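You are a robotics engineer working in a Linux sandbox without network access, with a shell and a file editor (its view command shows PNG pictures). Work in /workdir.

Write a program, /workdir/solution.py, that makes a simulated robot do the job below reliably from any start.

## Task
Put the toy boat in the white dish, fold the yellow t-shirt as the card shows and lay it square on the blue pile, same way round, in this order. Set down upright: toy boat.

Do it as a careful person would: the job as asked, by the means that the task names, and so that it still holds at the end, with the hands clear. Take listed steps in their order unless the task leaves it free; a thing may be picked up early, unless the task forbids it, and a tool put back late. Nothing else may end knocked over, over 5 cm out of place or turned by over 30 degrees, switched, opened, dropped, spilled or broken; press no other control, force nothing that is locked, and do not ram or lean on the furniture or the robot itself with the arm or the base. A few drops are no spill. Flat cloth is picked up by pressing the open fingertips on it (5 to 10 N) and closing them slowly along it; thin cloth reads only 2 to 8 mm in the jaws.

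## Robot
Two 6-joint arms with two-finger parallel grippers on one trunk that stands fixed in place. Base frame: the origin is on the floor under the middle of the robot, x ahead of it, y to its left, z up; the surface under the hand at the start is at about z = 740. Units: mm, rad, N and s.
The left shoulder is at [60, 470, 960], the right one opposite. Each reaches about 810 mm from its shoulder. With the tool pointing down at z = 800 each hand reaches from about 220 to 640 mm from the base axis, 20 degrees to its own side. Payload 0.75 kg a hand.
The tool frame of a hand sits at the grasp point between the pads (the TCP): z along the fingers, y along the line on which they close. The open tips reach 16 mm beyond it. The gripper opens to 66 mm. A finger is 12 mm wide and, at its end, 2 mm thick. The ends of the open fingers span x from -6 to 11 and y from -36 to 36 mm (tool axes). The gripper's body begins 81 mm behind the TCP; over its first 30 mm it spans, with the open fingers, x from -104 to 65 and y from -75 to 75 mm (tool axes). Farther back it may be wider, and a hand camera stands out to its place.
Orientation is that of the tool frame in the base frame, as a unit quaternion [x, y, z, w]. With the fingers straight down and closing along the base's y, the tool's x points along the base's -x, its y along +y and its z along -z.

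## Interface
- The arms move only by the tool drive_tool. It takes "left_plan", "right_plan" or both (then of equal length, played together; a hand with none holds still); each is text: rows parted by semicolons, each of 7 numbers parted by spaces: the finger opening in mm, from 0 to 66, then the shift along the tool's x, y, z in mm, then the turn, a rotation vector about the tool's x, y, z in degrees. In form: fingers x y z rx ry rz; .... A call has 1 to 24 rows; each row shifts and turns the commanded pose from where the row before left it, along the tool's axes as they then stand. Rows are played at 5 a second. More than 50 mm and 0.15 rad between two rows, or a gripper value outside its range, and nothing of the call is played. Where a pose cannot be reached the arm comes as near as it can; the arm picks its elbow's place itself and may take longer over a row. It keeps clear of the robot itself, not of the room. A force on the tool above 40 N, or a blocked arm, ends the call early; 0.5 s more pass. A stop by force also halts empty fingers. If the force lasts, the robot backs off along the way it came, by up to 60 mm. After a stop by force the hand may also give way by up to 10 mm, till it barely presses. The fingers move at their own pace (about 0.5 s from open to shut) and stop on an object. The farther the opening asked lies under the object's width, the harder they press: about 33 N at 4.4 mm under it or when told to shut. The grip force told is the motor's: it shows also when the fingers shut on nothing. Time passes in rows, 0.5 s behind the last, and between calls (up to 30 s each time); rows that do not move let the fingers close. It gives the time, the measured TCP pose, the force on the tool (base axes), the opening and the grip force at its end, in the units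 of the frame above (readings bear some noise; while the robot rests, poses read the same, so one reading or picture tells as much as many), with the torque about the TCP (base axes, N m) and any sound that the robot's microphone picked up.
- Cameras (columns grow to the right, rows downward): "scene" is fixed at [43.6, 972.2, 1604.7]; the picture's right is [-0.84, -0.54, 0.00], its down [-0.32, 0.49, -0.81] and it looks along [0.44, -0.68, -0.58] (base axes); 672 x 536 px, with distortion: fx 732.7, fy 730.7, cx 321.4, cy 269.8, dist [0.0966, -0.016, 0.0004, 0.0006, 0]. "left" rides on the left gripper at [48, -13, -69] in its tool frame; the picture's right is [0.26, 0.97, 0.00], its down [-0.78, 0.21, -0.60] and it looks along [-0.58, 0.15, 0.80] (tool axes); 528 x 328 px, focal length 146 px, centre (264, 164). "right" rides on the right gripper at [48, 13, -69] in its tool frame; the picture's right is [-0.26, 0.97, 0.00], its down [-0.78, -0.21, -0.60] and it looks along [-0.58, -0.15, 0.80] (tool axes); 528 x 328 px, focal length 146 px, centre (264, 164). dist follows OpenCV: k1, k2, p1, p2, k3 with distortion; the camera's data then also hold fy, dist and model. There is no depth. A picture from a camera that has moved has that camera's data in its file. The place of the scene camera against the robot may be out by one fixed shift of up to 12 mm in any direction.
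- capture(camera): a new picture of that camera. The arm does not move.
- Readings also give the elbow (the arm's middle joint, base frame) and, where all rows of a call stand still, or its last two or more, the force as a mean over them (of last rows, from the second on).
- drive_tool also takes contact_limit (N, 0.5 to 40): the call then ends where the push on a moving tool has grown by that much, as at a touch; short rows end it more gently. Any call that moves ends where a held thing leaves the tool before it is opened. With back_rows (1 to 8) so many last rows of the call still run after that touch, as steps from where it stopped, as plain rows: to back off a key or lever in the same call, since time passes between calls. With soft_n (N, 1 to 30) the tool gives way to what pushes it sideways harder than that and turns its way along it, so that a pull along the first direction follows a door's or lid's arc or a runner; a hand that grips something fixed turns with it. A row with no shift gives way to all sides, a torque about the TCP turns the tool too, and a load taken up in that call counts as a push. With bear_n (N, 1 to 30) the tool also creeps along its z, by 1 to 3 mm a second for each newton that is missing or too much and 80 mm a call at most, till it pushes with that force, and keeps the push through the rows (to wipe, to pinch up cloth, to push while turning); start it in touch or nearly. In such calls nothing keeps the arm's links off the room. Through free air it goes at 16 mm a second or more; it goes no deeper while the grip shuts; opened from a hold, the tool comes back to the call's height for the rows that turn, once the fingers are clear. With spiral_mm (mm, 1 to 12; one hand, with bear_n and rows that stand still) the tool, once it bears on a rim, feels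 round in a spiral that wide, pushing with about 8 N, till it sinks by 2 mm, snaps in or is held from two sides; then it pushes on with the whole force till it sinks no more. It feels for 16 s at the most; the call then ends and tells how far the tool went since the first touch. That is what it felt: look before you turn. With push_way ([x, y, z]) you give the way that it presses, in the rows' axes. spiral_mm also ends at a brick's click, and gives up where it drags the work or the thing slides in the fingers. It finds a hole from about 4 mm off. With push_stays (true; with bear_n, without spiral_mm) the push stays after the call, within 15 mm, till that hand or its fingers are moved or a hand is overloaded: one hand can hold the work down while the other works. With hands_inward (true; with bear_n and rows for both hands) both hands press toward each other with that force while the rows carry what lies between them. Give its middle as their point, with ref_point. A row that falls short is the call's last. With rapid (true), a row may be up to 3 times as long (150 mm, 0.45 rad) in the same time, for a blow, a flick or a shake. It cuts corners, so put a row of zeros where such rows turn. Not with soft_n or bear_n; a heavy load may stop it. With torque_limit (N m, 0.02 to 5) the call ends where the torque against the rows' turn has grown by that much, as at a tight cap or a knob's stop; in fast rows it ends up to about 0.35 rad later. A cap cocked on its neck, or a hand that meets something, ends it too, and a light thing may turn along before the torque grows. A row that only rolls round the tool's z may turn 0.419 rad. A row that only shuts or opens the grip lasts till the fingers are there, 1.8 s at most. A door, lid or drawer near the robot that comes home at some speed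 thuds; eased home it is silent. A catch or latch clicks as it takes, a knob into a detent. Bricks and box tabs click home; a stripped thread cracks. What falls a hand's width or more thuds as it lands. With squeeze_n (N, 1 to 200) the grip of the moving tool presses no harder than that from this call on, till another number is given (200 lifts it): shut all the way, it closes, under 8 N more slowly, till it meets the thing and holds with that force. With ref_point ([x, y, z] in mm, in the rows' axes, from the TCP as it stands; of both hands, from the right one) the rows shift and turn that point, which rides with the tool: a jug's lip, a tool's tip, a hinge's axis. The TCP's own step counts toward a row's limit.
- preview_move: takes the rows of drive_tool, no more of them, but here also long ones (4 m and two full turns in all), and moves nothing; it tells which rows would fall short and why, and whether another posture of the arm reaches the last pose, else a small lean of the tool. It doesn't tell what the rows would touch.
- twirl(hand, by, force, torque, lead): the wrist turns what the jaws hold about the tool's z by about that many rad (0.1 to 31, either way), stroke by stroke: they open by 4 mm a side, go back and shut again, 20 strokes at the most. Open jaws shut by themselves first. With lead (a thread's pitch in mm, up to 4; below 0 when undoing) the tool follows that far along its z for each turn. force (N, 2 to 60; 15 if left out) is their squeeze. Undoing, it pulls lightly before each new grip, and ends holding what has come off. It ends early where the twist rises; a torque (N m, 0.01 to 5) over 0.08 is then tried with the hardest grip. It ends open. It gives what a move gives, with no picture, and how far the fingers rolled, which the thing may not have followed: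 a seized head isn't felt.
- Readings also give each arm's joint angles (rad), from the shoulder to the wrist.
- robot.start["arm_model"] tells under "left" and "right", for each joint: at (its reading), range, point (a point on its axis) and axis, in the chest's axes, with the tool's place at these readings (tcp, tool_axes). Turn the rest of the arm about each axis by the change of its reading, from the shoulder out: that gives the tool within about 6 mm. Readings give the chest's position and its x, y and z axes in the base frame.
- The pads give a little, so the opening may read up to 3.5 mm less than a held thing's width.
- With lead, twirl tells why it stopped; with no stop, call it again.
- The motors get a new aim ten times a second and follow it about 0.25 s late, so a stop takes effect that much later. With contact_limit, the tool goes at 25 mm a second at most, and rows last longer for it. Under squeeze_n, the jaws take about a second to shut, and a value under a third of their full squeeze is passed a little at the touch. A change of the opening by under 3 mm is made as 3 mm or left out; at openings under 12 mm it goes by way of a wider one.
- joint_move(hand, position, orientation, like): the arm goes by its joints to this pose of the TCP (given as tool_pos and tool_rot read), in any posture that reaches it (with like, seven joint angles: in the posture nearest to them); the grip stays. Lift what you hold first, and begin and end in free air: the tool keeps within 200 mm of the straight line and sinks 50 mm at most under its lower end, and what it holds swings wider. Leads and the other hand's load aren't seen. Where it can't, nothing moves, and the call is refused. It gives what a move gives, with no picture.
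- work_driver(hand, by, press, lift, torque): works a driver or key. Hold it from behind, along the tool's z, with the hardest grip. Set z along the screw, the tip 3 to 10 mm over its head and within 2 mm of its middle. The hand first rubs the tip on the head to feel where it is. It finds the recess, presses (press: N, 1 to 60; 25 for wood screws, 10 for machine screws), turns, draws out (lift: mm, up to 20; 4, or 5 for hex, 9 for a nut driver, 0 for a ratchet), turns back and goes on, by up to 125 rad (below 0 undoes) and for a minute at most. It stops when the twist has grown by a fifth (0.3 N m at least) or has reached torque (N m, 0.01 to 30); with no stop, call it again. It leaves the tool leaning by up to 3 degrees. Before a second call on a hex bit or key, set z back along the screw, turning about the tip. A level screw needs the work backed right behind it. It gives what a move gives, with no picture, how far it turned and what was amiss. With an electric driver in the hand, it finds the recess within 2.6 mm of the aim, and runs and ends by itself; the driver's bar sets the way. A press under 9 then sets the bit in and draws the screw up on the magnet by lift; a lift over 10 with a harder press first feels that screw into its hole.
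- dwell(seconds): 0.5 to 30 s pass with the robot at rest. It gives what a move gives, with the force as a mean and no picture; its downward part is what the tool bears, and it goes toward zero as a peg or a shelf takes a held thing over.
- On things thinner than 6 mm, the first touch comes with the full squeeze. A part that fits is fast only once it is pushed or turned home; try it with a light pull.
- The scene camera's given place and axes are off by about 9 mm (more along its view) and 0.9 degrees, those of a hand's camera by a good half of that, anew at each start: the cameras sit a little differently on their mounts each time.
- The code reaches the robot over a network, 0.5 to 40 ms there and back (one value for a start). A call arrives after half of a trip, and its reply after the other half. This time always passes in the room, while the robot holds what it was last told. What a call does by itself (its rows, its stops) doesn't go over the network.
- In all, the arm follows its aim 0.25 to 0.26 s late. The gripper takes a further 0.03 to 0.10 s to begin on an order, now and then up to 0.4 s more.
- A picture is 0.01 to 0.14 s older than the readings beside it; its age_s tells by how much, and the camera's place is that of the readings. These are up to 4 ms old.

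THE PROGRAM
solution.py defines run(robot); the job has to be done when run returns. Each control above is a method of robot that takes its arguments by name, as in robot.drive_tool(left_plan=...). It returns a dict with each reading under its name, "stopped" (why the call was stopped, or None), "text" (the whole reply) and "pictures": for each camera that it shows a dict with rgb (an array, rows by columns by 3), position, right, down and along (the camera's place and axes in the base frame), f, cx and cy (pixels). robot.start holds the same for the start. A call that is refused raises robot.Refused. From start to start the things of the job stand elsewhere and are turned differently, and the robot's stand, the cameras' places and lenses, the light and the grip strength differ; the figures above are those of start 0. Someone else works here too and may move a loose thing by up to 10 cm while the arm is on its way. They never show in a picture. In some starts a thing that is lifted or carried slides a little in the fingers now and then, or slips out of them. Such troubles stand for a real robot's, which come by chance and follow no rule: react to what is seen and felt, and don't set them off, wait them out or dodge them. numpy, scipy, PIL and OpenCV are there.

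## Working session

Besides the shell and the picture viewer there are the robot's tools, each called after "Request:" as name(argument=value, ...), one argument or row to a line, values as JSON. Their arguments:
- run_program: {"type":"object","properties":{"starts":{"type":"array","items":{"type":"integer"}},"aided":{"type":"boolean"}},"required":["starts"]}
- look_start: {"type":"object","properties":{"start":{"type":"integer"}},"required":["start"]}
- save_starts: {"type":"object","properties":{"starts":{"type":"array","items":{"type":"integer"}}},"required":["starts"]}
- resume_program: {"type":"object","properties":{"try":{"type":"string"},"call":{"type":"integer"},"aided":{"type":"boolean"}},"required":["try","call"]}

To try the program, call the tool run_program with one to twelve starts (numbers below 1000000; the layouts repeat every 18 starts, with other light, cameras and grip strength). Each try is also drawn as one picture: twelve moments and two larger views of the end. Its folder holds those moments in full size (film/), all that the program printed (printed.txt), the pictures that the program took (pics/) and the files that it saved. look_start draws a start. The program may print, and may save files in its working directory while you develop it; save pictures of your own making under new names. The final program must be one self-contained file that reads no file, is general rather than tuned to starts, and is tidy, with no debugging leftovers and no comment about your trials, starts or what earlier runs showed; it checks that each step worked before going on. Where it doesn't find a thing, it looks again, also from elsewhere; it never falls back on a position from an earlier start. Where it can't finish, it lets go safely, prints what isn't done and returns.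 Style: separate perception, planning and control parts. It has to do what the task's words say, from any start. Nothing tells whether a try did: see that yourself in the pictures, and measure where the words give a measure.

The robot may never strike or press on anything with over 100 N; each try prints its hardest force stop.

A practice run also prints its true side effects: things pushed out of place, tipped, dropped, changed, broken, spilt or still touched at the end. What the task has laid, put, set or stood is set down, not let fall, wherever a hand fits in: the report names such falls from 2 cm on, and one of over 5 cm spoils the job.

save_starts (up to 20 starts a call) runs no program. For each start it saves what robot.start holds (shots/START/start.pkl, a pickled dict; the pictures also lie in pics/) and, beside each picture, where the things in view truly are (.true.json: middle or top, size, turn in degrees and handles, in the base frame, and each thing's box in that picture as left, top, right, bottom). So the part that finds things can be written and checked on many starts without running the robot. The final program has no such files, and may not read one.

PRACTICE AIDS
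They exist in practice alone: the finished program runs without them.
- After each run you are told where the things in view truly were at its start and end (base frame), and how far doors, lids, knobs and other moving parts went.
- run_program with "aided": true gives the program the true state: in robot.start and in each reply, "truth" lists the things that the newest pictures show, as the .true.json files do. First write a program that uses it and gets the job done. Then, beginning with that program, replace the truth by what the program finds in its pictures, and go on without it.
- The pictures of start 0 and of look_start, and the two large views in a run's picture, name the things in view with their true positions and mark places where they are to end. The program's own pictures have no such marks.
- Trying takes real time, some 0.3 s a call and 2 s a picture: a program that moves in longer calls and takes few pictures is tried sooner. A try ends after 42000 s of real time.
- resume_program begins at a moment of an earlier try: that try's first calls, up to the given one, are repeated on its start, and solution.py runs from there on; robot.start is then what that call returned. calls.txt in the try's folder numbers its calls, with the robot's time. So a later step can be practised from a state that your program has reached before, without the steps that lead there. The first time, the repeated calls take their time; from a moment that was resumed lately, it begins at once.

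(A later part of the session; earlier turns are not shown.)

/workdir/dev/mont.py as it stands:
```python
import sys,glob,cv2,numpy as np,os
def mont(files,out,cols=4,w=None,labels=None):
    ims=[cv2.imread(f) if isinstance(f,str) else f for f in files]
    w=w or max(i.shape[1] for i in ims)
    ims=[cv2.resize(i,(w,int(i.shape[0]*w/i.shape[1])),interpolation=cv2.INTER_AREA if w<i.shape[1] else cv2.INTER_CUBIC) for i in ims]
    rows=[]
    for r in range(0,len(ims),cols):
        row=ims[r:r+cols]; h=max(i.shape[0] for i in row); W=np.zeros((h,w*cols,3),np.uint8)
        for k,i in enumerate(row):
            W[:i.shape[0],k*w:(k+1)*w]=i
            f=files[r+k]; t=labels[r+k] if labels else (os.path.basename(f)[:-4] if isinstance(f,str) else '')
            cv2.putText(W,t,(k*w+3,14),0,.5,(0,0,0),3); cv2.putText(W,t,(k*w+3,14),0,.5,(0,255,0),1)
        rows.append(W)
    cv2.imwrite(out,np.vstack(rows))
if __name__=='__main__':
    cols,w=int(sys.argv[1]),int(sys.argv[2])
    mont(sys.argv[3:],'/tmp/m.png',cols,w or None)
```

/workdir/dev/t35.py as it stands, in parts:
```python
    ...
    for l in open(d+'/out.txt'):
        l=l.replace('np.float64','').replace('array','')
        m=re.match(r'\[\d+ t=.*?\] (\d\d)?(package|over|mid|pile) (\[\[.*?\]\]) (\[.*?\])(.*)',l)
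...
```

```bash
cd /workdir; grep -H "fold held" runs/033_start79/out.txt runs/033_start87/out.txt runs/034_start93/out.txt; grep -h "fold held" runs/03[234]_*/out.txt | awk '{print $4,$6}' | tr -d ',}' | tr '\n' ';'; echo; for r in runs/03[0-4]_*; do awk -v r=$r '/^hem fit [FS]/{split($0,a,"print "); if (a[2]+0>1200) {p=9; print "== " r}} p>0{print; p--}' $r/out.txt | grep -E "^(==|hem fit|Look|whole|  shut|TEXT)|STOPPED" | sed -e 's/np.float64//g; s/array//g' | cut -c1-200; done
```

```text
runs/033_start79/out.txt:fold held {'left': 7.0, 'right': 5.8}
runs/033_start87/out.txt:fold held {'left': 7.8, 'right': 5.9}
runs/034_start93/out.txt:fold held {'left': 6.5, 'right': 8.6}
runs/034_start93/out.txt:fold held {'left': 6.5, 'right': 8.3}
8.4 8.5;8.2 8.2;7.8 8.6;8.0 8.0;7.7 8.1;6.4 7.8;6.8 7.8;7.6 7.8;7.2 8.6;2.2 8.3;6.7 8.3;8.2 7.2;7.0 5.8;6.1 8.0;7.4 9.0;6.7 8.1;6.2 8.0;7.8 5.9;6.8 8.6;7.1 9.2;7.4 7.6;7.7 7.0;7.3 7.3;7.1 7.4;4.6 8.5;6.7 8.5;7.1 7.9;8.2 8.2;7.1 7.7;8.3 7.6;7.9 8.3;6.7 7.6;6.5 8.6;6.5 8.3;8.7 7.6;8.4 3.8;8.4 10.1;7.6 7.3;7.3 7.3;7.7 6.6;
== runs/031_start36
hem fit S Frame(centre=([  70. , -153.1]), yaw=(-0.36172924151993224)) print 1676.0
  shut 1.5 ('left', 3.1, 4.8, ([279. , -21.7, 740. ]), ([1.1, 0. , 0.4]), 11, 0) ('right', 2.5, 10.6, ([ 514. , -158.1,  740. ]), ([0.9, 3.3, 3.1]), 90, 0) 
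== runs/031_start47
hem fit S Frame(centre=([281.4, 101.8]), yaw=(-1.2490457723982544)) print 3464.0
  shut 2.2 ('left', 6.8, 3.3, ([258.2,  21.9, 740. ]), ([ 0.7, -0.6,  5.3]), -132, 14) ('right', 3.4, 29.5, ([ 314. , -333.5,  740. ]), ([-2.8, -0.8,  1.9]), -39, 0) 
whole Frame(centre=([ 371.6, -362.5]), yaw=(1.448838764102347)) 0.36 False
== runs/031_start47
hem fit S Frame(centre=([291.6,  96.2]), yaw=(-1.2102303263167906)) print 3616.0
  shut 1.6 ('left', 7.2, 13.7, ([263.1,  14.2, 740. ]), ([ 1.8, -1.9,  6.1]), -121, 10) ('right', 3.0, 21.2, ([ 329.5, -339.8,  740. ]), ([-2. ,  1. ,  1.4]), -28, 0) 
whole Frame(centre=([ 391.2, -352.2]), yaw=(1.5352037756550443)) 0.47 False
== runs/031_start47
hem fit S Frame(centre=([255. ,  90.2]), yaw=(-1.1434963388131112)) print 3240.0
  shut 2.1 ('left', 3.0, 30.2, ([515.5, -29.2, 740. ]), ([ 4.5, -4.5,  6.4]), -19, 34) ('right', 4.6, 4.4, ([ 329.1, -339.6,  740. ]), ([-2.9,  0.2,  2.9]), -26, 0) 
== runs/031_start47
hem fit S Frame(centre=([ 128.8, -207.7]), yaw=(0.2137875341578861)) print 2884.0
  shut 1.5 ('right', 3.0, 25.6, ([ 579.9, -247.9,  740. ]), ([-0.4,  4.3, -0. ]), 57, 0) ('left', 2.3, 24.6, ([508.6,  24.2, 740. ]), ([-1.6, -5.8,  3.2]), -33, 14) 
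  shut 2.2 ('left', 2.3, 30.3, ([502.5,   6.5, 740. ]), ([ 0.2, -4.1,  3.7]), -75, 21) ('right', 4.6, 30.2, ([238.7,   5.4, 740. ]), ([1.8, 2.4, 3.7]), 15, 24) 
whole Frame(centre=([ 285.6, -191.4]), yaw=(0.05713315511572167)) 0.14 False
hem fit S Frame(centre=([ 236., -336.]), yaw=(0.5410520681182421)) print 88.0
== runs/031_start58
hem fit F Frame(centre=([  92.4, -118.5]), yaw=(0.04585832072377803)) print 3436.0
  shut 1.6 ('right', 2.3, 6.0, ([ 514.5, -248.5,  740. ]), ([-1.1,  3.3,  4.4]), 48, 0) ('left', 5.3, 3.2, ([475.5,  16.8, 740. ]), ([ 3.8, -4.2,  5. ]), -12, 10) 
  shut 1.6 ('right', 4.1, 23.3, ([221.9, -12. , 740. ]), ([1.6, 2.6, 9.3]), 0, 34) 
  shut 1.8 ('left', 2.3, 20.9, ([482.6, -13.4, 740. ]), ([ 2. , -7.8,  6.6]), -90, 24) 
whole Frame(centre=([ 308.9, -422.3]), yaw=(0.7782868156691005)) 0.57 False
hem fit S Frame(centre=([ 285.2, -403.4]), yaw=(0.7372426503375329)) print 4.0
== runs/032_start62
hem fit F Frame(centre=([150.5,   1.7]), yaw=(-0.1069266218910624)) print 2920.0
  shut 1.6 ('right', 2.8, 8.4, ([ 546.5, -186.5,  740. ]), ([1.8, 8.3, 3.7]), 39, 0) ('left', 2.9, 31.6, ([575.8, 100.1, 740. ]), ([ 0.8, -5.4,  6.8]), -51, 14) 
  shut 1.8 ('left', 0.8, 32.8, ([517. ,  -5.1, 740. ]), ([-0.1, -8.5,  7.8]), -60, 24) ('right', 4.9, 8.3, ([241.4,  -3.9, 740. ]), ([1.9, 1. , 3.5]), 15, 21) 
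  shut 7.6 ('left', 4.0, 6.1, ([510.7, -11.5, 740. ]), ([-0.7, -8. ,  8.3]), -76, 28) FIRM
whole Frame(centre=([ 300.6, -369.6]), yaw=(0.6839555965813459)) 0.55 False
hem fit S Frame(centre=([ 242., -318.]), yaw=(0.4886921905584123)) print 0.0
== runs/034_start104
hem fit F Frame(centre=([ 256.4, -353.4]), yaw=(0.58049969421179)) print 3712.0
  shut 1.5 ('right', 2.9, 29.2, ([ 670.4, -254.4,  740. ]), ([7.3, 3.3, 3.7]), 63, 28) ('left', 2.3, 32.6, ([521. , -10.5, 740. ]), ([ 1.6, -7.4,  5.1]), -27, 28) 
  shut 1.5 ('left', 2.8, 5.5, ([525.4,  14.3, 740. ]), ([ 1.5, -7.3,  3.4]), -60, 21) ('right', 3.5, 32.1, ([257.4,   0.1, 740. ]), ([1.6, 3.1, 1. ]), 30, 10) 
whole Frame(centre=([ 382.6, -418.1]), yaw=(0.9697753331288217)) 0.44 False
hem fit S Frame(centre=([ 254., -348.]), yaw=(0.5410520681182421)) print 0.0
== runs/034_start104
hem fit S Frame(centre=([176. ,   7.6]), yaw=(-0.8224182792713782)) print 1844.0
  shut 1.5 ('left', 5.0, 6.3, ([259.2,  -8.2, 740. ]), ([ 1.2, -1.8,  6.7]), -125, 14) ('right', 3.4, 12.0, ([ 530.6, -160.2,  740. ]), ([0.9, 1.9, 0.9]), 105, 0) 
[469 t=597.6 r=5501] STOPPED stopped in row 1 (left hand): the held thing left the tool; the commanded pose is now the measured one
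Looking at the shirt again: the cloth slipped or the move was cut short
whole Frame(centre=([ 726.4, -313.7]), yaw=(2.433096799990225)) 0.23 False
== runs/034_start104
hem fit F Frame(centre=([ 175. , -263.8]), yaw=(0.1808926115128677)) print 2292.0
  shut 1.6 ('left', 8.4, 3.3, ([254.1, -58.9, 740. ]), ([ 2.2, -3.5,  7.9]), -124, 21) ('right', 2.4, 33.4, ([ 446.1, -383.4,  740. ]), ([-0.5,  0.1,  0.9]), 38, 0) 
== runs/034_start104
hem fit F Frame(centre=([ 208.4, -310.9]), yaw=(0.4277120771057823)) print 3592.0
  shut 1.5 ('right', 1.7, 31.1, ([ 648.9, -277.4,  740. ]), ([3.8, 3.4, 1.9]), 70, 17) ('left', 3.7, 6.2, ([525.9,  -9.2, 740. ]), ([ 3.3, -6.7,  5.1]), -20, 28) 
[568 t=719.1 r=6390] STOPPED stopped in row 4 (right hand): the held thing left the tool; the commanded pose is now the measured one
Looking at the shirt again: the cloth slipped or the move was cut short
whole Frame(centre=([ 212.7, -140.7]), yaw=(-0.10951523653248142)) 0.26 False
== runs/034_start104
hem fit F Frame(centre=([ 229.5, -318. ]), yaw=(0.4858769628293973)) print 3620.0
  shut 1.8 ('right', 2.2, 31.4, ([ 657.7, -255.4,  740. ]), ([4.1, 2.7, 2. ]), 58, 17) ('left', 3.7, 6.4, ([523.1,  -0.3, 740. ]), ([ 4. , -7.9,  4.4]), -17, 24) 
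  shut 1.5 ('left', 1.8, 30.1, ([535.1,  14.6, 740. ]), ([ 2.6, -6.7,  4.3]), -45, 21) ('right', 3.6, 25.7, ([272.3,   2.2, 740. ]), ([2.4, 0.5, 1.1]), 45, 3) 
whole Frame(centre=([ 350.2, -421.8]), yaw=(0.8902803786301838)) 0.62 False
hem fit S Frame(centre=([ 254., -348.]), yaw=(0.5410520681182421)) print 100.0
== runs/034_start106
hem fit S Frame(centre=([135.5, -24.9]), yaw=(-0.7487653441734022)) print 1400.0
  shut 1.6 ('left', 2.6, 22.3, ([241.6, -18.6, 740. ]), ([ 3.5, -6.2,  5.2]), -143, 24) ('right', 2.7, 33.4, ([ 500. , -136.5,  740. ]), ([1.9, 0.2, 2.8]), 92, 0) 
whole Frame(centre=([ 285.6, -240.6]), yaw=(0.4547131090129155)) 0.4 False
== runs/034_start90
hem fit F Frame(centre=([ 183. , -246.2]), yaw=(0.3587413572534549)) print 3664.0
  shut 1.6 ('right', 3.8, 33.4, ([ 620.9, -239.1,  740. ]), ([2.7, 1.8, 1.6]), 66, 7) ('left', 4.0, 32.6, ([516.8,  13.5, 740. ]), ([ 2.5, -6.7,  3.5]), -39, 17) 
  shut 1.5 ('left', 4.0, 25.6, ([521.3,   6.3, 740. ]), ([-1.5, -7.3,  4.9]), -60, 21) ('right', 3.4, 32.9, ([255.8,  -1.4, 740. ]), ([1.3, 0.3, 4.1]), 30, 14) 
whole Frame(centre=([ 307.5, -348.9]), yaw=(0.7495821630977576)) 0.44 False
hem fit S Frame(centre=([ 242., -318.]), yaw=(0.4886921905584123)) print 56.0
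== runs/034_start91
hem fit F Frame(centre=([ 239.4, -314.4]), yaw=(0.4881223805324513)) print 3712.0
  shut 1.7 ('right', 5.0, 3.7, ([ 662.8, -246.1,  740. ]), ([5.8, 4.2, 5.3]), 58, 21) ('left', 4.9, 3.1, ([529.7,   3. , 740. ]), ([-1. , -5.7,  6.4]), -32, 24) 
  shut 1.5 ('left', 4.1, 5.3, ([520.5,  -2.4, 740. ]), ([ 0.8, -4.5,  6.5]), -45, 21) ('right', 4.2, 6.7, ([253.6,  16.3, 740. ]), ([3. , 2.9, 3.1]), 45, 17) 
[430 t=540.8 r=4663] STOPPED stopped in row 5 (left hand): the held thing left the tool; the commanded pose is now the measured one
Looking at the shirt again: the cloth slipped or the move was cut short
whole Frame(centre=([ 253.9, -325.5]), yaw=(0.598758477259941)) 0.17 True
== runs/034_start95
hem fit S Frame(centre=([401.7, 105.1]), yaw=(-1.3460851583802538)) print 2996.0
  shut 1.5 ('left', 3.6, 10.3, ([407.7,  16.4, 740. ]), ([ 2.5, -2.6,  1.2]), 13, 0) ('right', 4.2, 9.1, ([ 624.3, -275.6,  740. ]), ([1.7, 2.3, 2.5]), 55, 3) 
== runs/034_start95
hem fit S Frame(centre=([346.6, 131.7]), yaw=(-1.2786498772539545)) print 3380.0
  shut 1.6 ('left', 2.7, 25.7, ([575.2,  -1.7, 740. ]), ([ 4.6, -6.9,  6.9]), -35, 38) ('right', 2.9, 23.6, ([ 344.3, -307.3,  740. ]), ([-3.2, -1.5,  2.9]), -23, 0) 
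== runs/034_start95
hem fit S Frame(centre=([ 61.9, -89.8]), yaw=(-0.5374433185817573)) print 4832.0
  shut 1.6 ('left', 2.3, 23.0, ([246.2,  34.9, 740. ]), ([-1.3, -1.6,  5.9]), -141, 21) ('right', 2.7, 23.3, ([ 376. , -394.1,  740. ]), ([0.4, 0.1, 2.9]), -7, 0) 
== runs/034_start97
hem fit F Frame(centre=([ 163.8, -171.9]), yaw=(0.23695880302046665)) print 2576.0
  shut 1.5 ('right', 2.4, 13.1, ([ 595.1, -215.6,  740. ]), ([2.8, 4.9, 2.4]), 59, 3) ('left', 4.9, 2.5, ([535. ,  41.2, 740. ]), ([ 0. , -7.8,  4.9]), -31, 17) 
  shut 2.3 ('left', 4.3, 3.0, ([509.4,   1.2, 740. ]), ([-0.3, -4.6,  4.7]), -30, 21) ('right', 3.5, 18.4, ([251.1,  20.7, 740. ]), ([ 3.4, -2.1,  4.1]), 45, 17) 
whole Frame(centre=([ 300. , -360.8]), yaw=(0.718969124845926)) 0.63 False
hem fit S Frame(centre=([ 251.9, -329.7]), yaw=(0.5417198896546269)) print 0.0
```

```bash
cd /workdir; cat dev/mm.py | head -20; for r in 90 97 104; do grep -E "^\[.*\] [0-9]{2}(hem|tips|flat)|print [0-9]{4}|\] hem " runs/034_start$r/out.txt | sed -e 's/np.float64//g; s/array//g' | grep -A4 -E "print [0-9]{4}" | cut -c1-230 | head -12; done
```

```text
import sys,cv2,glob,os
sys.path.insert(0,'/workdir/dev')
from mont import mont
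cols,w,x0=int(sys.argv[1]),int(sys.argv[2]),int(sys.argv[3]); fs=[];ims=[]
for a in sys.argv[4:]:
    for f in sorted(glob.glob('/workdir/runs/'+a),key=lambda f:(os.path.dirname(f),os.path.getmtime(f))):
        im=cv2.imread(f); n=os.path.basename(f)
        im=im[:,x0:] if n.startswith('m_') else im[100:480,250:672] if n.startswith('v_') else im
        ims.append(im); fs.append(f.split('runs/')[1].replace('start','s').replace('.png',''))
mont(ims,'/tmp/m.png',cols,w,fs)
hem fit - None print 1828.0
[287 t=358.5 r=3253] 14tips [[339.0, -168.0, 741.0], [404.0, -276.0, 749.0], [463.0, -89.0, 758.0], [403.0, -124.0, 741.0]] [411.0, -74.0, 779.0] 826.0
[324 t=405.0 r=3908] 16tips [[468.0, -339.0, 756.0], [403.0, -452.0, 751.0], [498.0, -195.0, 748.0], [380.0, -49.0, 745.0]] [302.0, -65.0, 759.0] 777.0
hem fit - None print 1064.0
[351 t=440.3 r=4258] 17tips [[415.0, -293.0, 748.0], [442.0, -190.0, 764.0], [399.0, -64.0, 791.0], [475.0, -179.0, 751.0]] [426.0, -31.0, 750.0] 825.0
hem fit F Frame(centre=([ 183. , -246.2]), yaw=(0.3587413572534549)) print 3664.0
[379 t=471.1 r=4612] 19hem [[637.0, -246.0, 742.0], [521.0, 12.0, 743.0], [249.0, -30.0, 757.0], [411.0, -373.0, 765.0]] [348.0, -150.0, 746.0] 794.0
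[407 t=511.6 r=4934] hem [[186.0, -192.0, 1180.0], [277.0, -427.0, 1196.0], [281.0, -488.0, 931.0], [222.0, -143.0, 875.0]] [274.0, -356.0, 824.0] [ 176.8 -189.2 1182.3] [ 300.3 -440.1 1191.5] [3.6, 3.4]
[419 t=525.6 r=5008] 21tips [[541.0, 7.0, 744.0], [624.0, -209.0, 757.0], [496.0, -416.0, 764.0], [323.0, -108.0, 741.0]] [311.0, -332.0, 742.0] 779.0
[446 t=555.5 r=5217] 23tips [[442.0, 16.0, 751.0], [608.0, -210.0, 745.0], [428.0, -437.0, 745.0], [242.0, -35.0, 741.0]] [283.0, -277.0, 742.0] 775.0
hem fit - None print 1580.0
[287 t=368.4 r=3276] 14tips [[377.0, -242.0, 742.0], [405.0, -172.0, 746.0], [394.0, -40.0, 753.0], [384.0, -115.0, 749.0]] [357.0, -16.0, 757.0] 834.0
hem fit - None print 2496.0
[314 t=399.9 r=3878] 16tips [[384.0, -352.0, 742.0], [491.0, -248.0, 752.0], [425.0, 72.0, 742.0], [448.0, -85.0, 741.0]] [271.0, 69.0, 742.0] 772.0
[340 t=429.6 r=4202] 18tips [[360.0, -261.0, 742.0], [397.0, -184.0, 762.0], [438.0, 3.0, 741.0], [318.0, 43.0, 745.0]] [469.0, 19.0, 742.0] 785.0
hem fit - None print 1704.0
[365 t=458.5 r=4515] 20tips [[368.0, -215.0, 755.0], [377.0, -320.0, 742.0], [424.0, 25.0, 744.0], [473.0, -30.0, 743.0]] [266.0, 56.0, 747.0] 786.0
[391 t=489.3 r=4844] 22tips [[260.0, -316.0, 742.0], [385.0, -277.0, 742.0], [302.0, -80.0, 741.0], [311.0, 4.0, 757.0]] [410.0, -37.0, 758.0] 790.0
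hem fit - None print 1456.0
[421 t=522.3 r=5098] 24tips [[391.0, -303.0, 759.0], [335.0, -216.0, 782.0], [444.0, 20.0, 743.0], [346.0, -91.0, 741.0]] [262.0, 104.0, 746.0] 786.0
[448 t=552.6 r=5338] 26tips [[353.0, -349.0, 748.0], [450.0, -204.0, 758.0], [305.0, 34.0, 753.0], [583.0, -182.0, 742.0]] [453.0, 37.0, 742.0] 787.0
hem fit F Frame(centre=([ 163.8, -171.9]), yaw=(0.23695880302046665)) print 2576.0
hem fit F Frame(centre=([ 256.4, -353.4]), yaw=(0.58049969421179)) print 3712.0
[191 t=222.9 r=1884] 08hem [[690.0, -247.0, 744.0], [541.0, -2.0, 746.0], [216.0, -99.0, 732.0], [469.0, -426.0, 741.0]] [269.0, -337.0, 742.0] 770.0
[219 t=267.7 r=2334] hem [[181.0, -229.0, 1180.0], [331.0, -454.0, 1196.0], [322.0, -510.0, 879.0], [195.0, -208.0, 863.0]] [295.0, -374.0, 796.0] [ 178.4 -223.5 1187.5] [ 316.9 -471.3 1184.7] [2.6, 3.5]
[231 t=281.7 r=2430] 10tips [[531.0, -10.0, 744.0], [680.0, -221.0, 752.0], [529.0, -462.0, 753.0], [286.0, -161.0, 752.0]] [324.0, -360.0, 744.0] 778.0
[259 t=312.7 r=2675] 12hem [[510.0, 50.0, 742.0], [640.0, -222.0, 748.0], [439.0, -458.0, 746.0], [263.0, -36.0, 752.0]] [302.0, -275.0, 742.0] 783.0
--
hem fit S Frame(centre=([176. ,   7.6]), yaw=(-0.8224182792713782)) print 1844.0
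[458 t=581.1 r=5352] 25tips [[504.0, -267.0, 742.0], [447.0, -399.0, 748.0], [551.0, -147.0, 749.0], [319.0, -14.0, 748.0]] [338.0, 3.0, 744.0] 784.0
[483 t=615.3 r=5624] 26tips [[459.0, -247.0, 741.0], [349.0, -178.0, 754.0], [422.0, -61.0, 797.0], [430.0, -203.0, 741.0]] [407.0, -79.0, 747.0] 830.0
[512 t=646.7 r=5965] 28tips [[435.0, -459.0, 742.0], [443.0, -198.0, 741.0], [238.0, -91.0, 771.0], [573.0, -207.0, 741.0]] [413.0, -21.0, 742.0] 781.0
hem fit F Frame(centre=([ 175. , -263.8]), yaw=(0.1808926115128677)) print 2292.0
[536 t=679.9 r=6200] 30hem [[623.0, -342.0, 742.0], [577.0, -41.0, 742.0], [271.0, -90.0, 741.0], [469.0, -380.0, 749.0]] [378.0, -144.0, 746.0] 781.0
```

```bash
cd /workdir; python3 dev/mm.py 4 430 150 '034_start90/[mv]_19*' '034_start90/[mv]_2[013]*' '034_start104/[mv]_0[89]*' '034_start104/[mv]_1[02]*' '034_start97/[mv]_2[89]*' '034_start97/[mv]_3[02]*'
```

```text
(no output)
```

View /tmp/m.png

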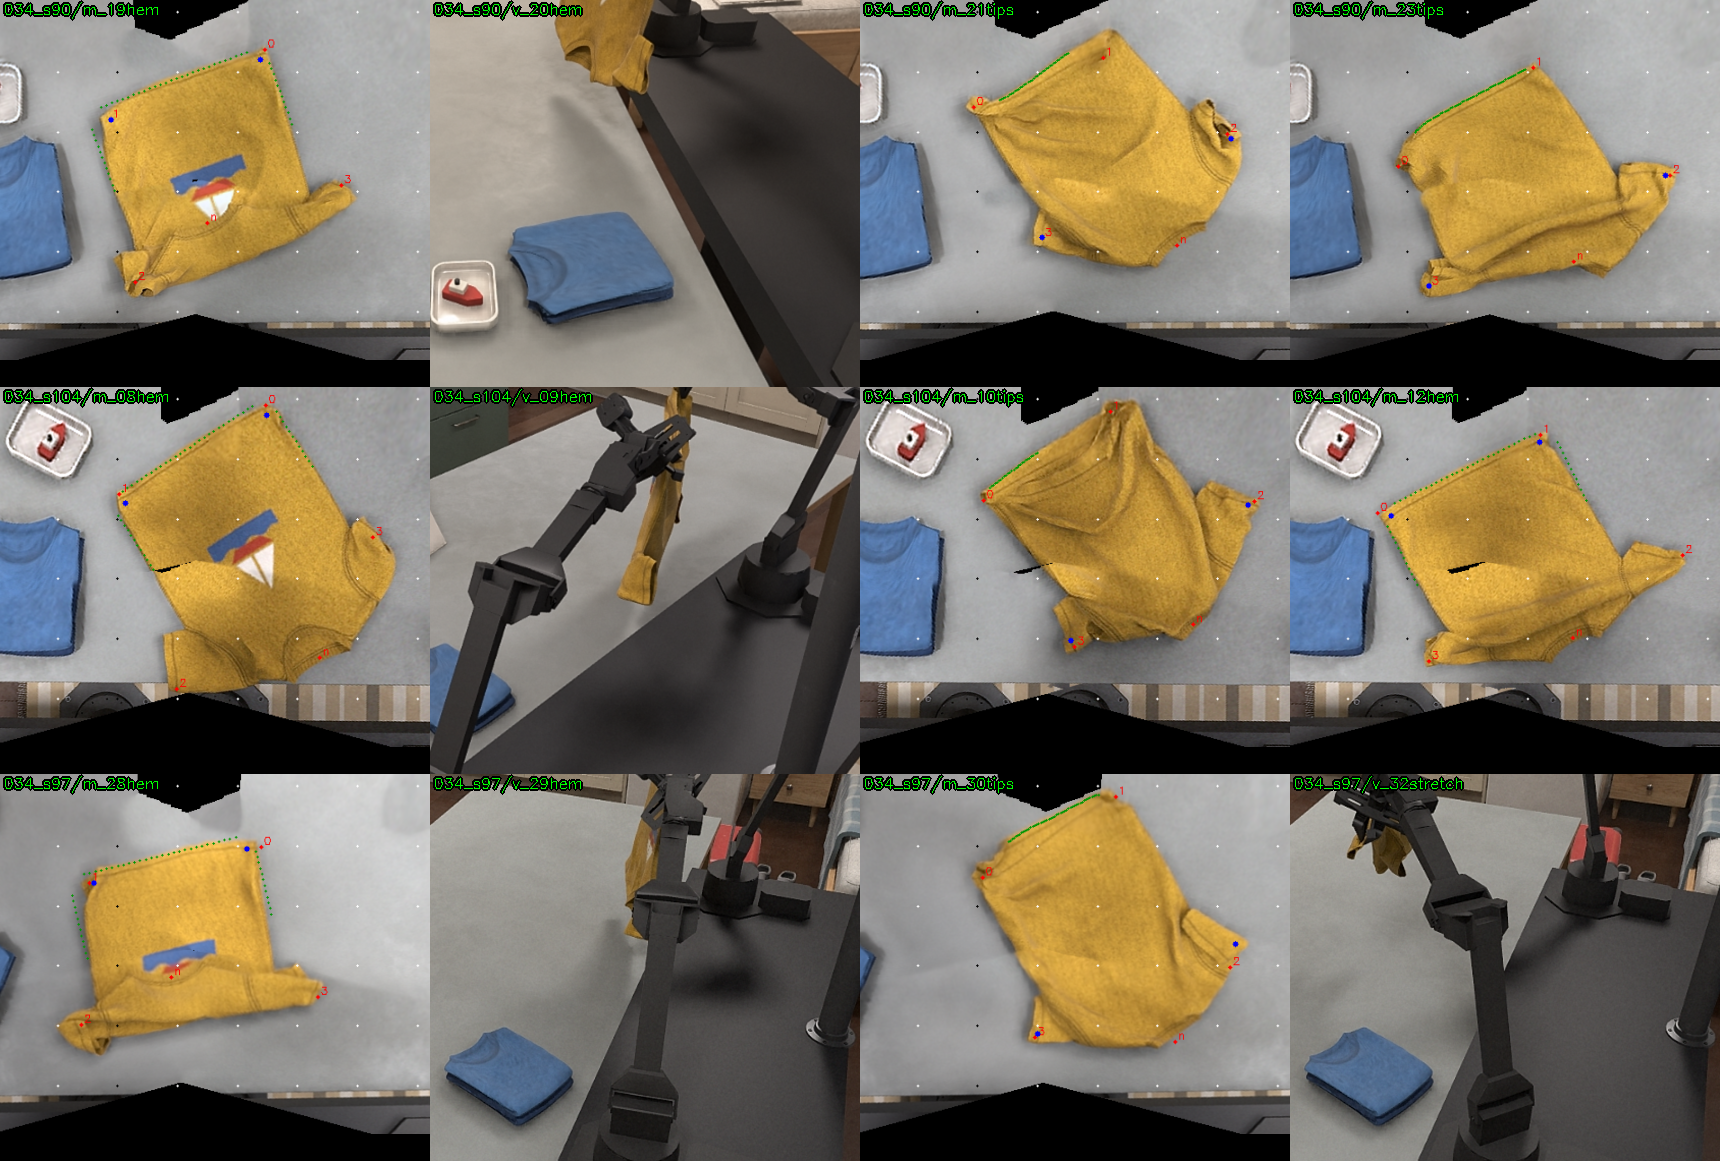

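```bash
cd /workdir/dev; cat t31.py t33.py; cat t14.py | head -70
```

```text
"""cache Cloth for all tips/hem states"""
from exp import *
import glob,re,ast
out=pickle.load(open('states.pkl','rb')) if os.path.exists('states.pkl') else {}
for d in sorted(glob.glob('../runs/02[89]_*')+glob.glob('../runs/0[3-9]*_*')):
    if not os.path.exists(d+'/out.txt'): continue
    prev=None; run=os.path.basename(d)
    for l in open(d+'/out.txt'):
        m=re.match(r'\[\d+ t=.*?\] (\d\d)?(tips|hem|flat|stretch) (\[\[.*?\]\]) (\[.*?\])(.*)',l)
        if l.startswith('Looking') or l.startswith('Folding'): prev='mishap'
        if not m: continue
        if m[2]=='stretch':
            tips=[np.array(x.split(),float) for x in re.findall(r'\[([^\],]*)\]',m[5])[:2]]; prev=norm(tips[0]-tips[1])
        elif not m[1]: prev='laid'
        else:
            key=f'{run}/s_{m[1]}{m[2]}'
            if key not in out:
                S,t,room=load(key); cl=Cloth(S,room,745.); pic=np.clip(mosaic(S,CLOTH,745.)[0]*170,0,255).astype(np.uint8); del cl.shots
                out[key]=(cl,t,room,prev,pic)
pickle.dump(out,open('states.pkl','wb')); print(len(out))
from exp import *
from mont import mont
import io,contextlib
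def hw(cl,room):
    f=cl.fitted_hem() or cl.stitched_hem()
    try: g=hem_grasps(cl,room,f,False); return int(norm(g['left'].point-g['right'].point))
    except Exception: return ''
D=pickle.load(open('states.pkl','rb')); ims=[];ns=[]
for k,(cl,t,room,prev,pic) in D.items():
    if (len(sys.argv)>2 and not re.search(sys.argv[2],k)) or k.endswith('flat') or (sys.argv[1]=='first')!=(prev is None): continue
    K=np.array(t['own_corners']+[t['neck']])[:,:2]
    if k.endswith('hem') and norm(K[0]-K[1])>290: continue
    with contextlib.redirect_stdout(io.StringIO()): g=plan_sleeve_grasps(cl,room,direction(0.56 if prev=='laid' else plan_open_lay(room).yaw),lambda:0)
    im=top(pic/170.,scale=170); lab=''
    for p in cl.stitched_edge(): dot(im,CLOTH,p,(0,150,0),1)
    for p,_,s in cl.tips(0.06): dot(im,CLOTH,p,(255,0,0),2)
    for h in g or ():
        dot(im,CLOTH,g[h].point,(255,0,255),5); d=norm(K-g[h].point); lab+=' %s%d'%('HHSSN'[d.argmin()],d.min())
    for i,p in enumerate(K): dot(im,CLOTH,p,r=1,t='HHSSn'[i])
    ims.append(im[50:310,170:520]); ns.append(k[1:].replace('_start','s').replace('/s_',' ')[:9]+' %d'%(CLOTH.area(cl.mask)/1000)+lab); print(ns[-1],str(prev)[:3],'hem',int(norm(K[0]-K[1])),'F'*bool(cl.fitted_hem()),'S'*bool(cl.stitched_hem()), hw(cl,room))
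mont(ims,'/tmp/m.png',7,285,ns)
from mock import *
rng=np.random.default_rng(int(sys.argv[1]) if len(sys.argv)>1 else 0)
for s,room in {n%18:r for n,r in sorted(pickle.load(open('rooms2.pkl','rb')).items())}.items():
    R,B,C=bench(room); o=io.StringIO(); err=''; t0=time.time(); DBG.variant=s%3; DBG.lift_first=s%2; DBG.R=R; R.truth={}
    with contextlib.redirect_stdout(o):
        try:
            S=Spreader(B,C); f=S.flat
            hf=Frame(np.array([720.,-150])+rng.normal(0,15,2),np.pi+rng.normal(0,0.2))
            S.lay_flat(plan_hem_grasps(fake(hf.world(SHIRT_FOOTPRINT)),room,hf,True)) if takeable(room,plan_hem_grasps(fake(hf.world(SHIRT_FOOTPRINT)),room,hf,True)) else print('nolay again')
            f=Frame(f.centre+rng.normal(0,8,2)+(14,-15),f.yaw+rng.normal(0.04,0.03))
            F=Folder(B,C,f)
            def look(outline):
                F.view(90); F.view(340)
                F.cloth=fake(F.frame.world(SHIRT_FOOTPRINT if outline is not STRIP_OUTLINE else [(0,93),(430,73),(430,-70),(0,-93),(100,-115),(150,-93)][:4]))
            F.look=look; F.sides(); F.trim(); F.hem(); f=F.frame
            box=Box(f.world((112,0)),f.yaw,V(222,182)); c=fake(box.corners()); c.shots=[]; C0=core.Cloth; core.Cloth=lambda *a: c
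            pk=F.package(); core.Cloth=C0
            K=Stacker(B,C); K.find_pile=lambda covered=0: K.view(B.room.pile); K.turn_over(*pk); K.view(B.room.pile); K.pat()
            d=B.room.pile.local(K.home.centre)[1] if K.home else 0
            p=B.room.pile; core.yellow_mask=lambda *a,it=iter([CLOTH.fill(p.corners())]): next(it,np.zeros(CLOTH.shape,bool))
            K.clear(); K.return_pile(); B.withdraw()
            err=' off %.0f'%d+''.join(l for l in o.getvalue().splitlines() if 'again' in l)
        except Exception as e: err=' '.join(l.split(', in ')[-1] for l in traceback.format_exc().splitlines() if ', in ' in l)+repr(e)+o.getvalue()[-200:]
    print(s,f.centre,round(np.degrees(f.yaw)),'t %.0f held %.0f near %.0f'%(R.t,R.held,min([hand_gap(*p.values()) for p in R.trace]+[999])),round(time.time()-t0,1),err)
```

```bash
cd /workdir/dev; time python3 t31.py; python3 t33.py later '034_start(90|95|97|104|105|93)/s_(1[4-9]|2[0-7])tips' | tr '\n' ';'
```

```text
467
34s104 23 24 N59 H43 mis hem 100   ;34s104 25 82 S61 S24 487 hem 143  S ;34s104 26 25 S19 H26 mis hem 129   ;34s105 14 24 N67 H38 mis hem 100   ;34s105 16 77 S65 H23 438 hem 160   ;34s105 19 80 S49 S11 446 hem 49  S ;34s105 21 75 S17 H7 414 hem 155   ;34s105 23 78 S12 S68 522 hem 186   ;34s90 14t 26 N43 H50 mis hem 126   ;34s90 16t 65 N65 S14 438 hem 130   ;34s90 17t 24 S23 S13 mis hem 106   ;34s90 21t 108 S0 S9 lai hem 231   ;34s90 23t 105 S1 S6 484 hem 280  S ;34s93 14t 28 N19 H47 mis hem 69   ;34s93 16t 69 N26 H108 413 hem 50   ;34s93 18t 75 S22 H148 405 hem 12   ;34s93 20t 74 S24 S19 432 hem 43   ;34s93 22t 101 S43 S23 422 hem 285 F S ;34s95 14t 26 N43 H59 mis hem 53   ;34s95 16t 57 N70 S38 430 hem 72   ;34s95 18t 43 N36 H11 422 hem 217   ;34s95 20t 43 N26 H11 396 hem 207   ;34s95 22t 48 S16 H9 410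 hem 216   ;34s95 25t 104 N51 H13 360 hem 289  S ;34s95 27t 68 N34 S11 502 hem 179   ;34s97 14t 26 S3 H52 mis hem 75   ;34s97 16t 74 S23 H46 407 hem 149   ;34s97 18t 45 N32 H31 397 hem 85   ;34s97 20t 51 S9 H40 418 hem 105   ;34s97 22t 38 N22 H31 408 hem 130   ;34s97 24t 52 S11 H31 505 hem 103   ;34s97 26t 75 S20 S9 477 hem 174   ;
real	1m26.853s
user	1m10.071s
sys	0m12.177s
```

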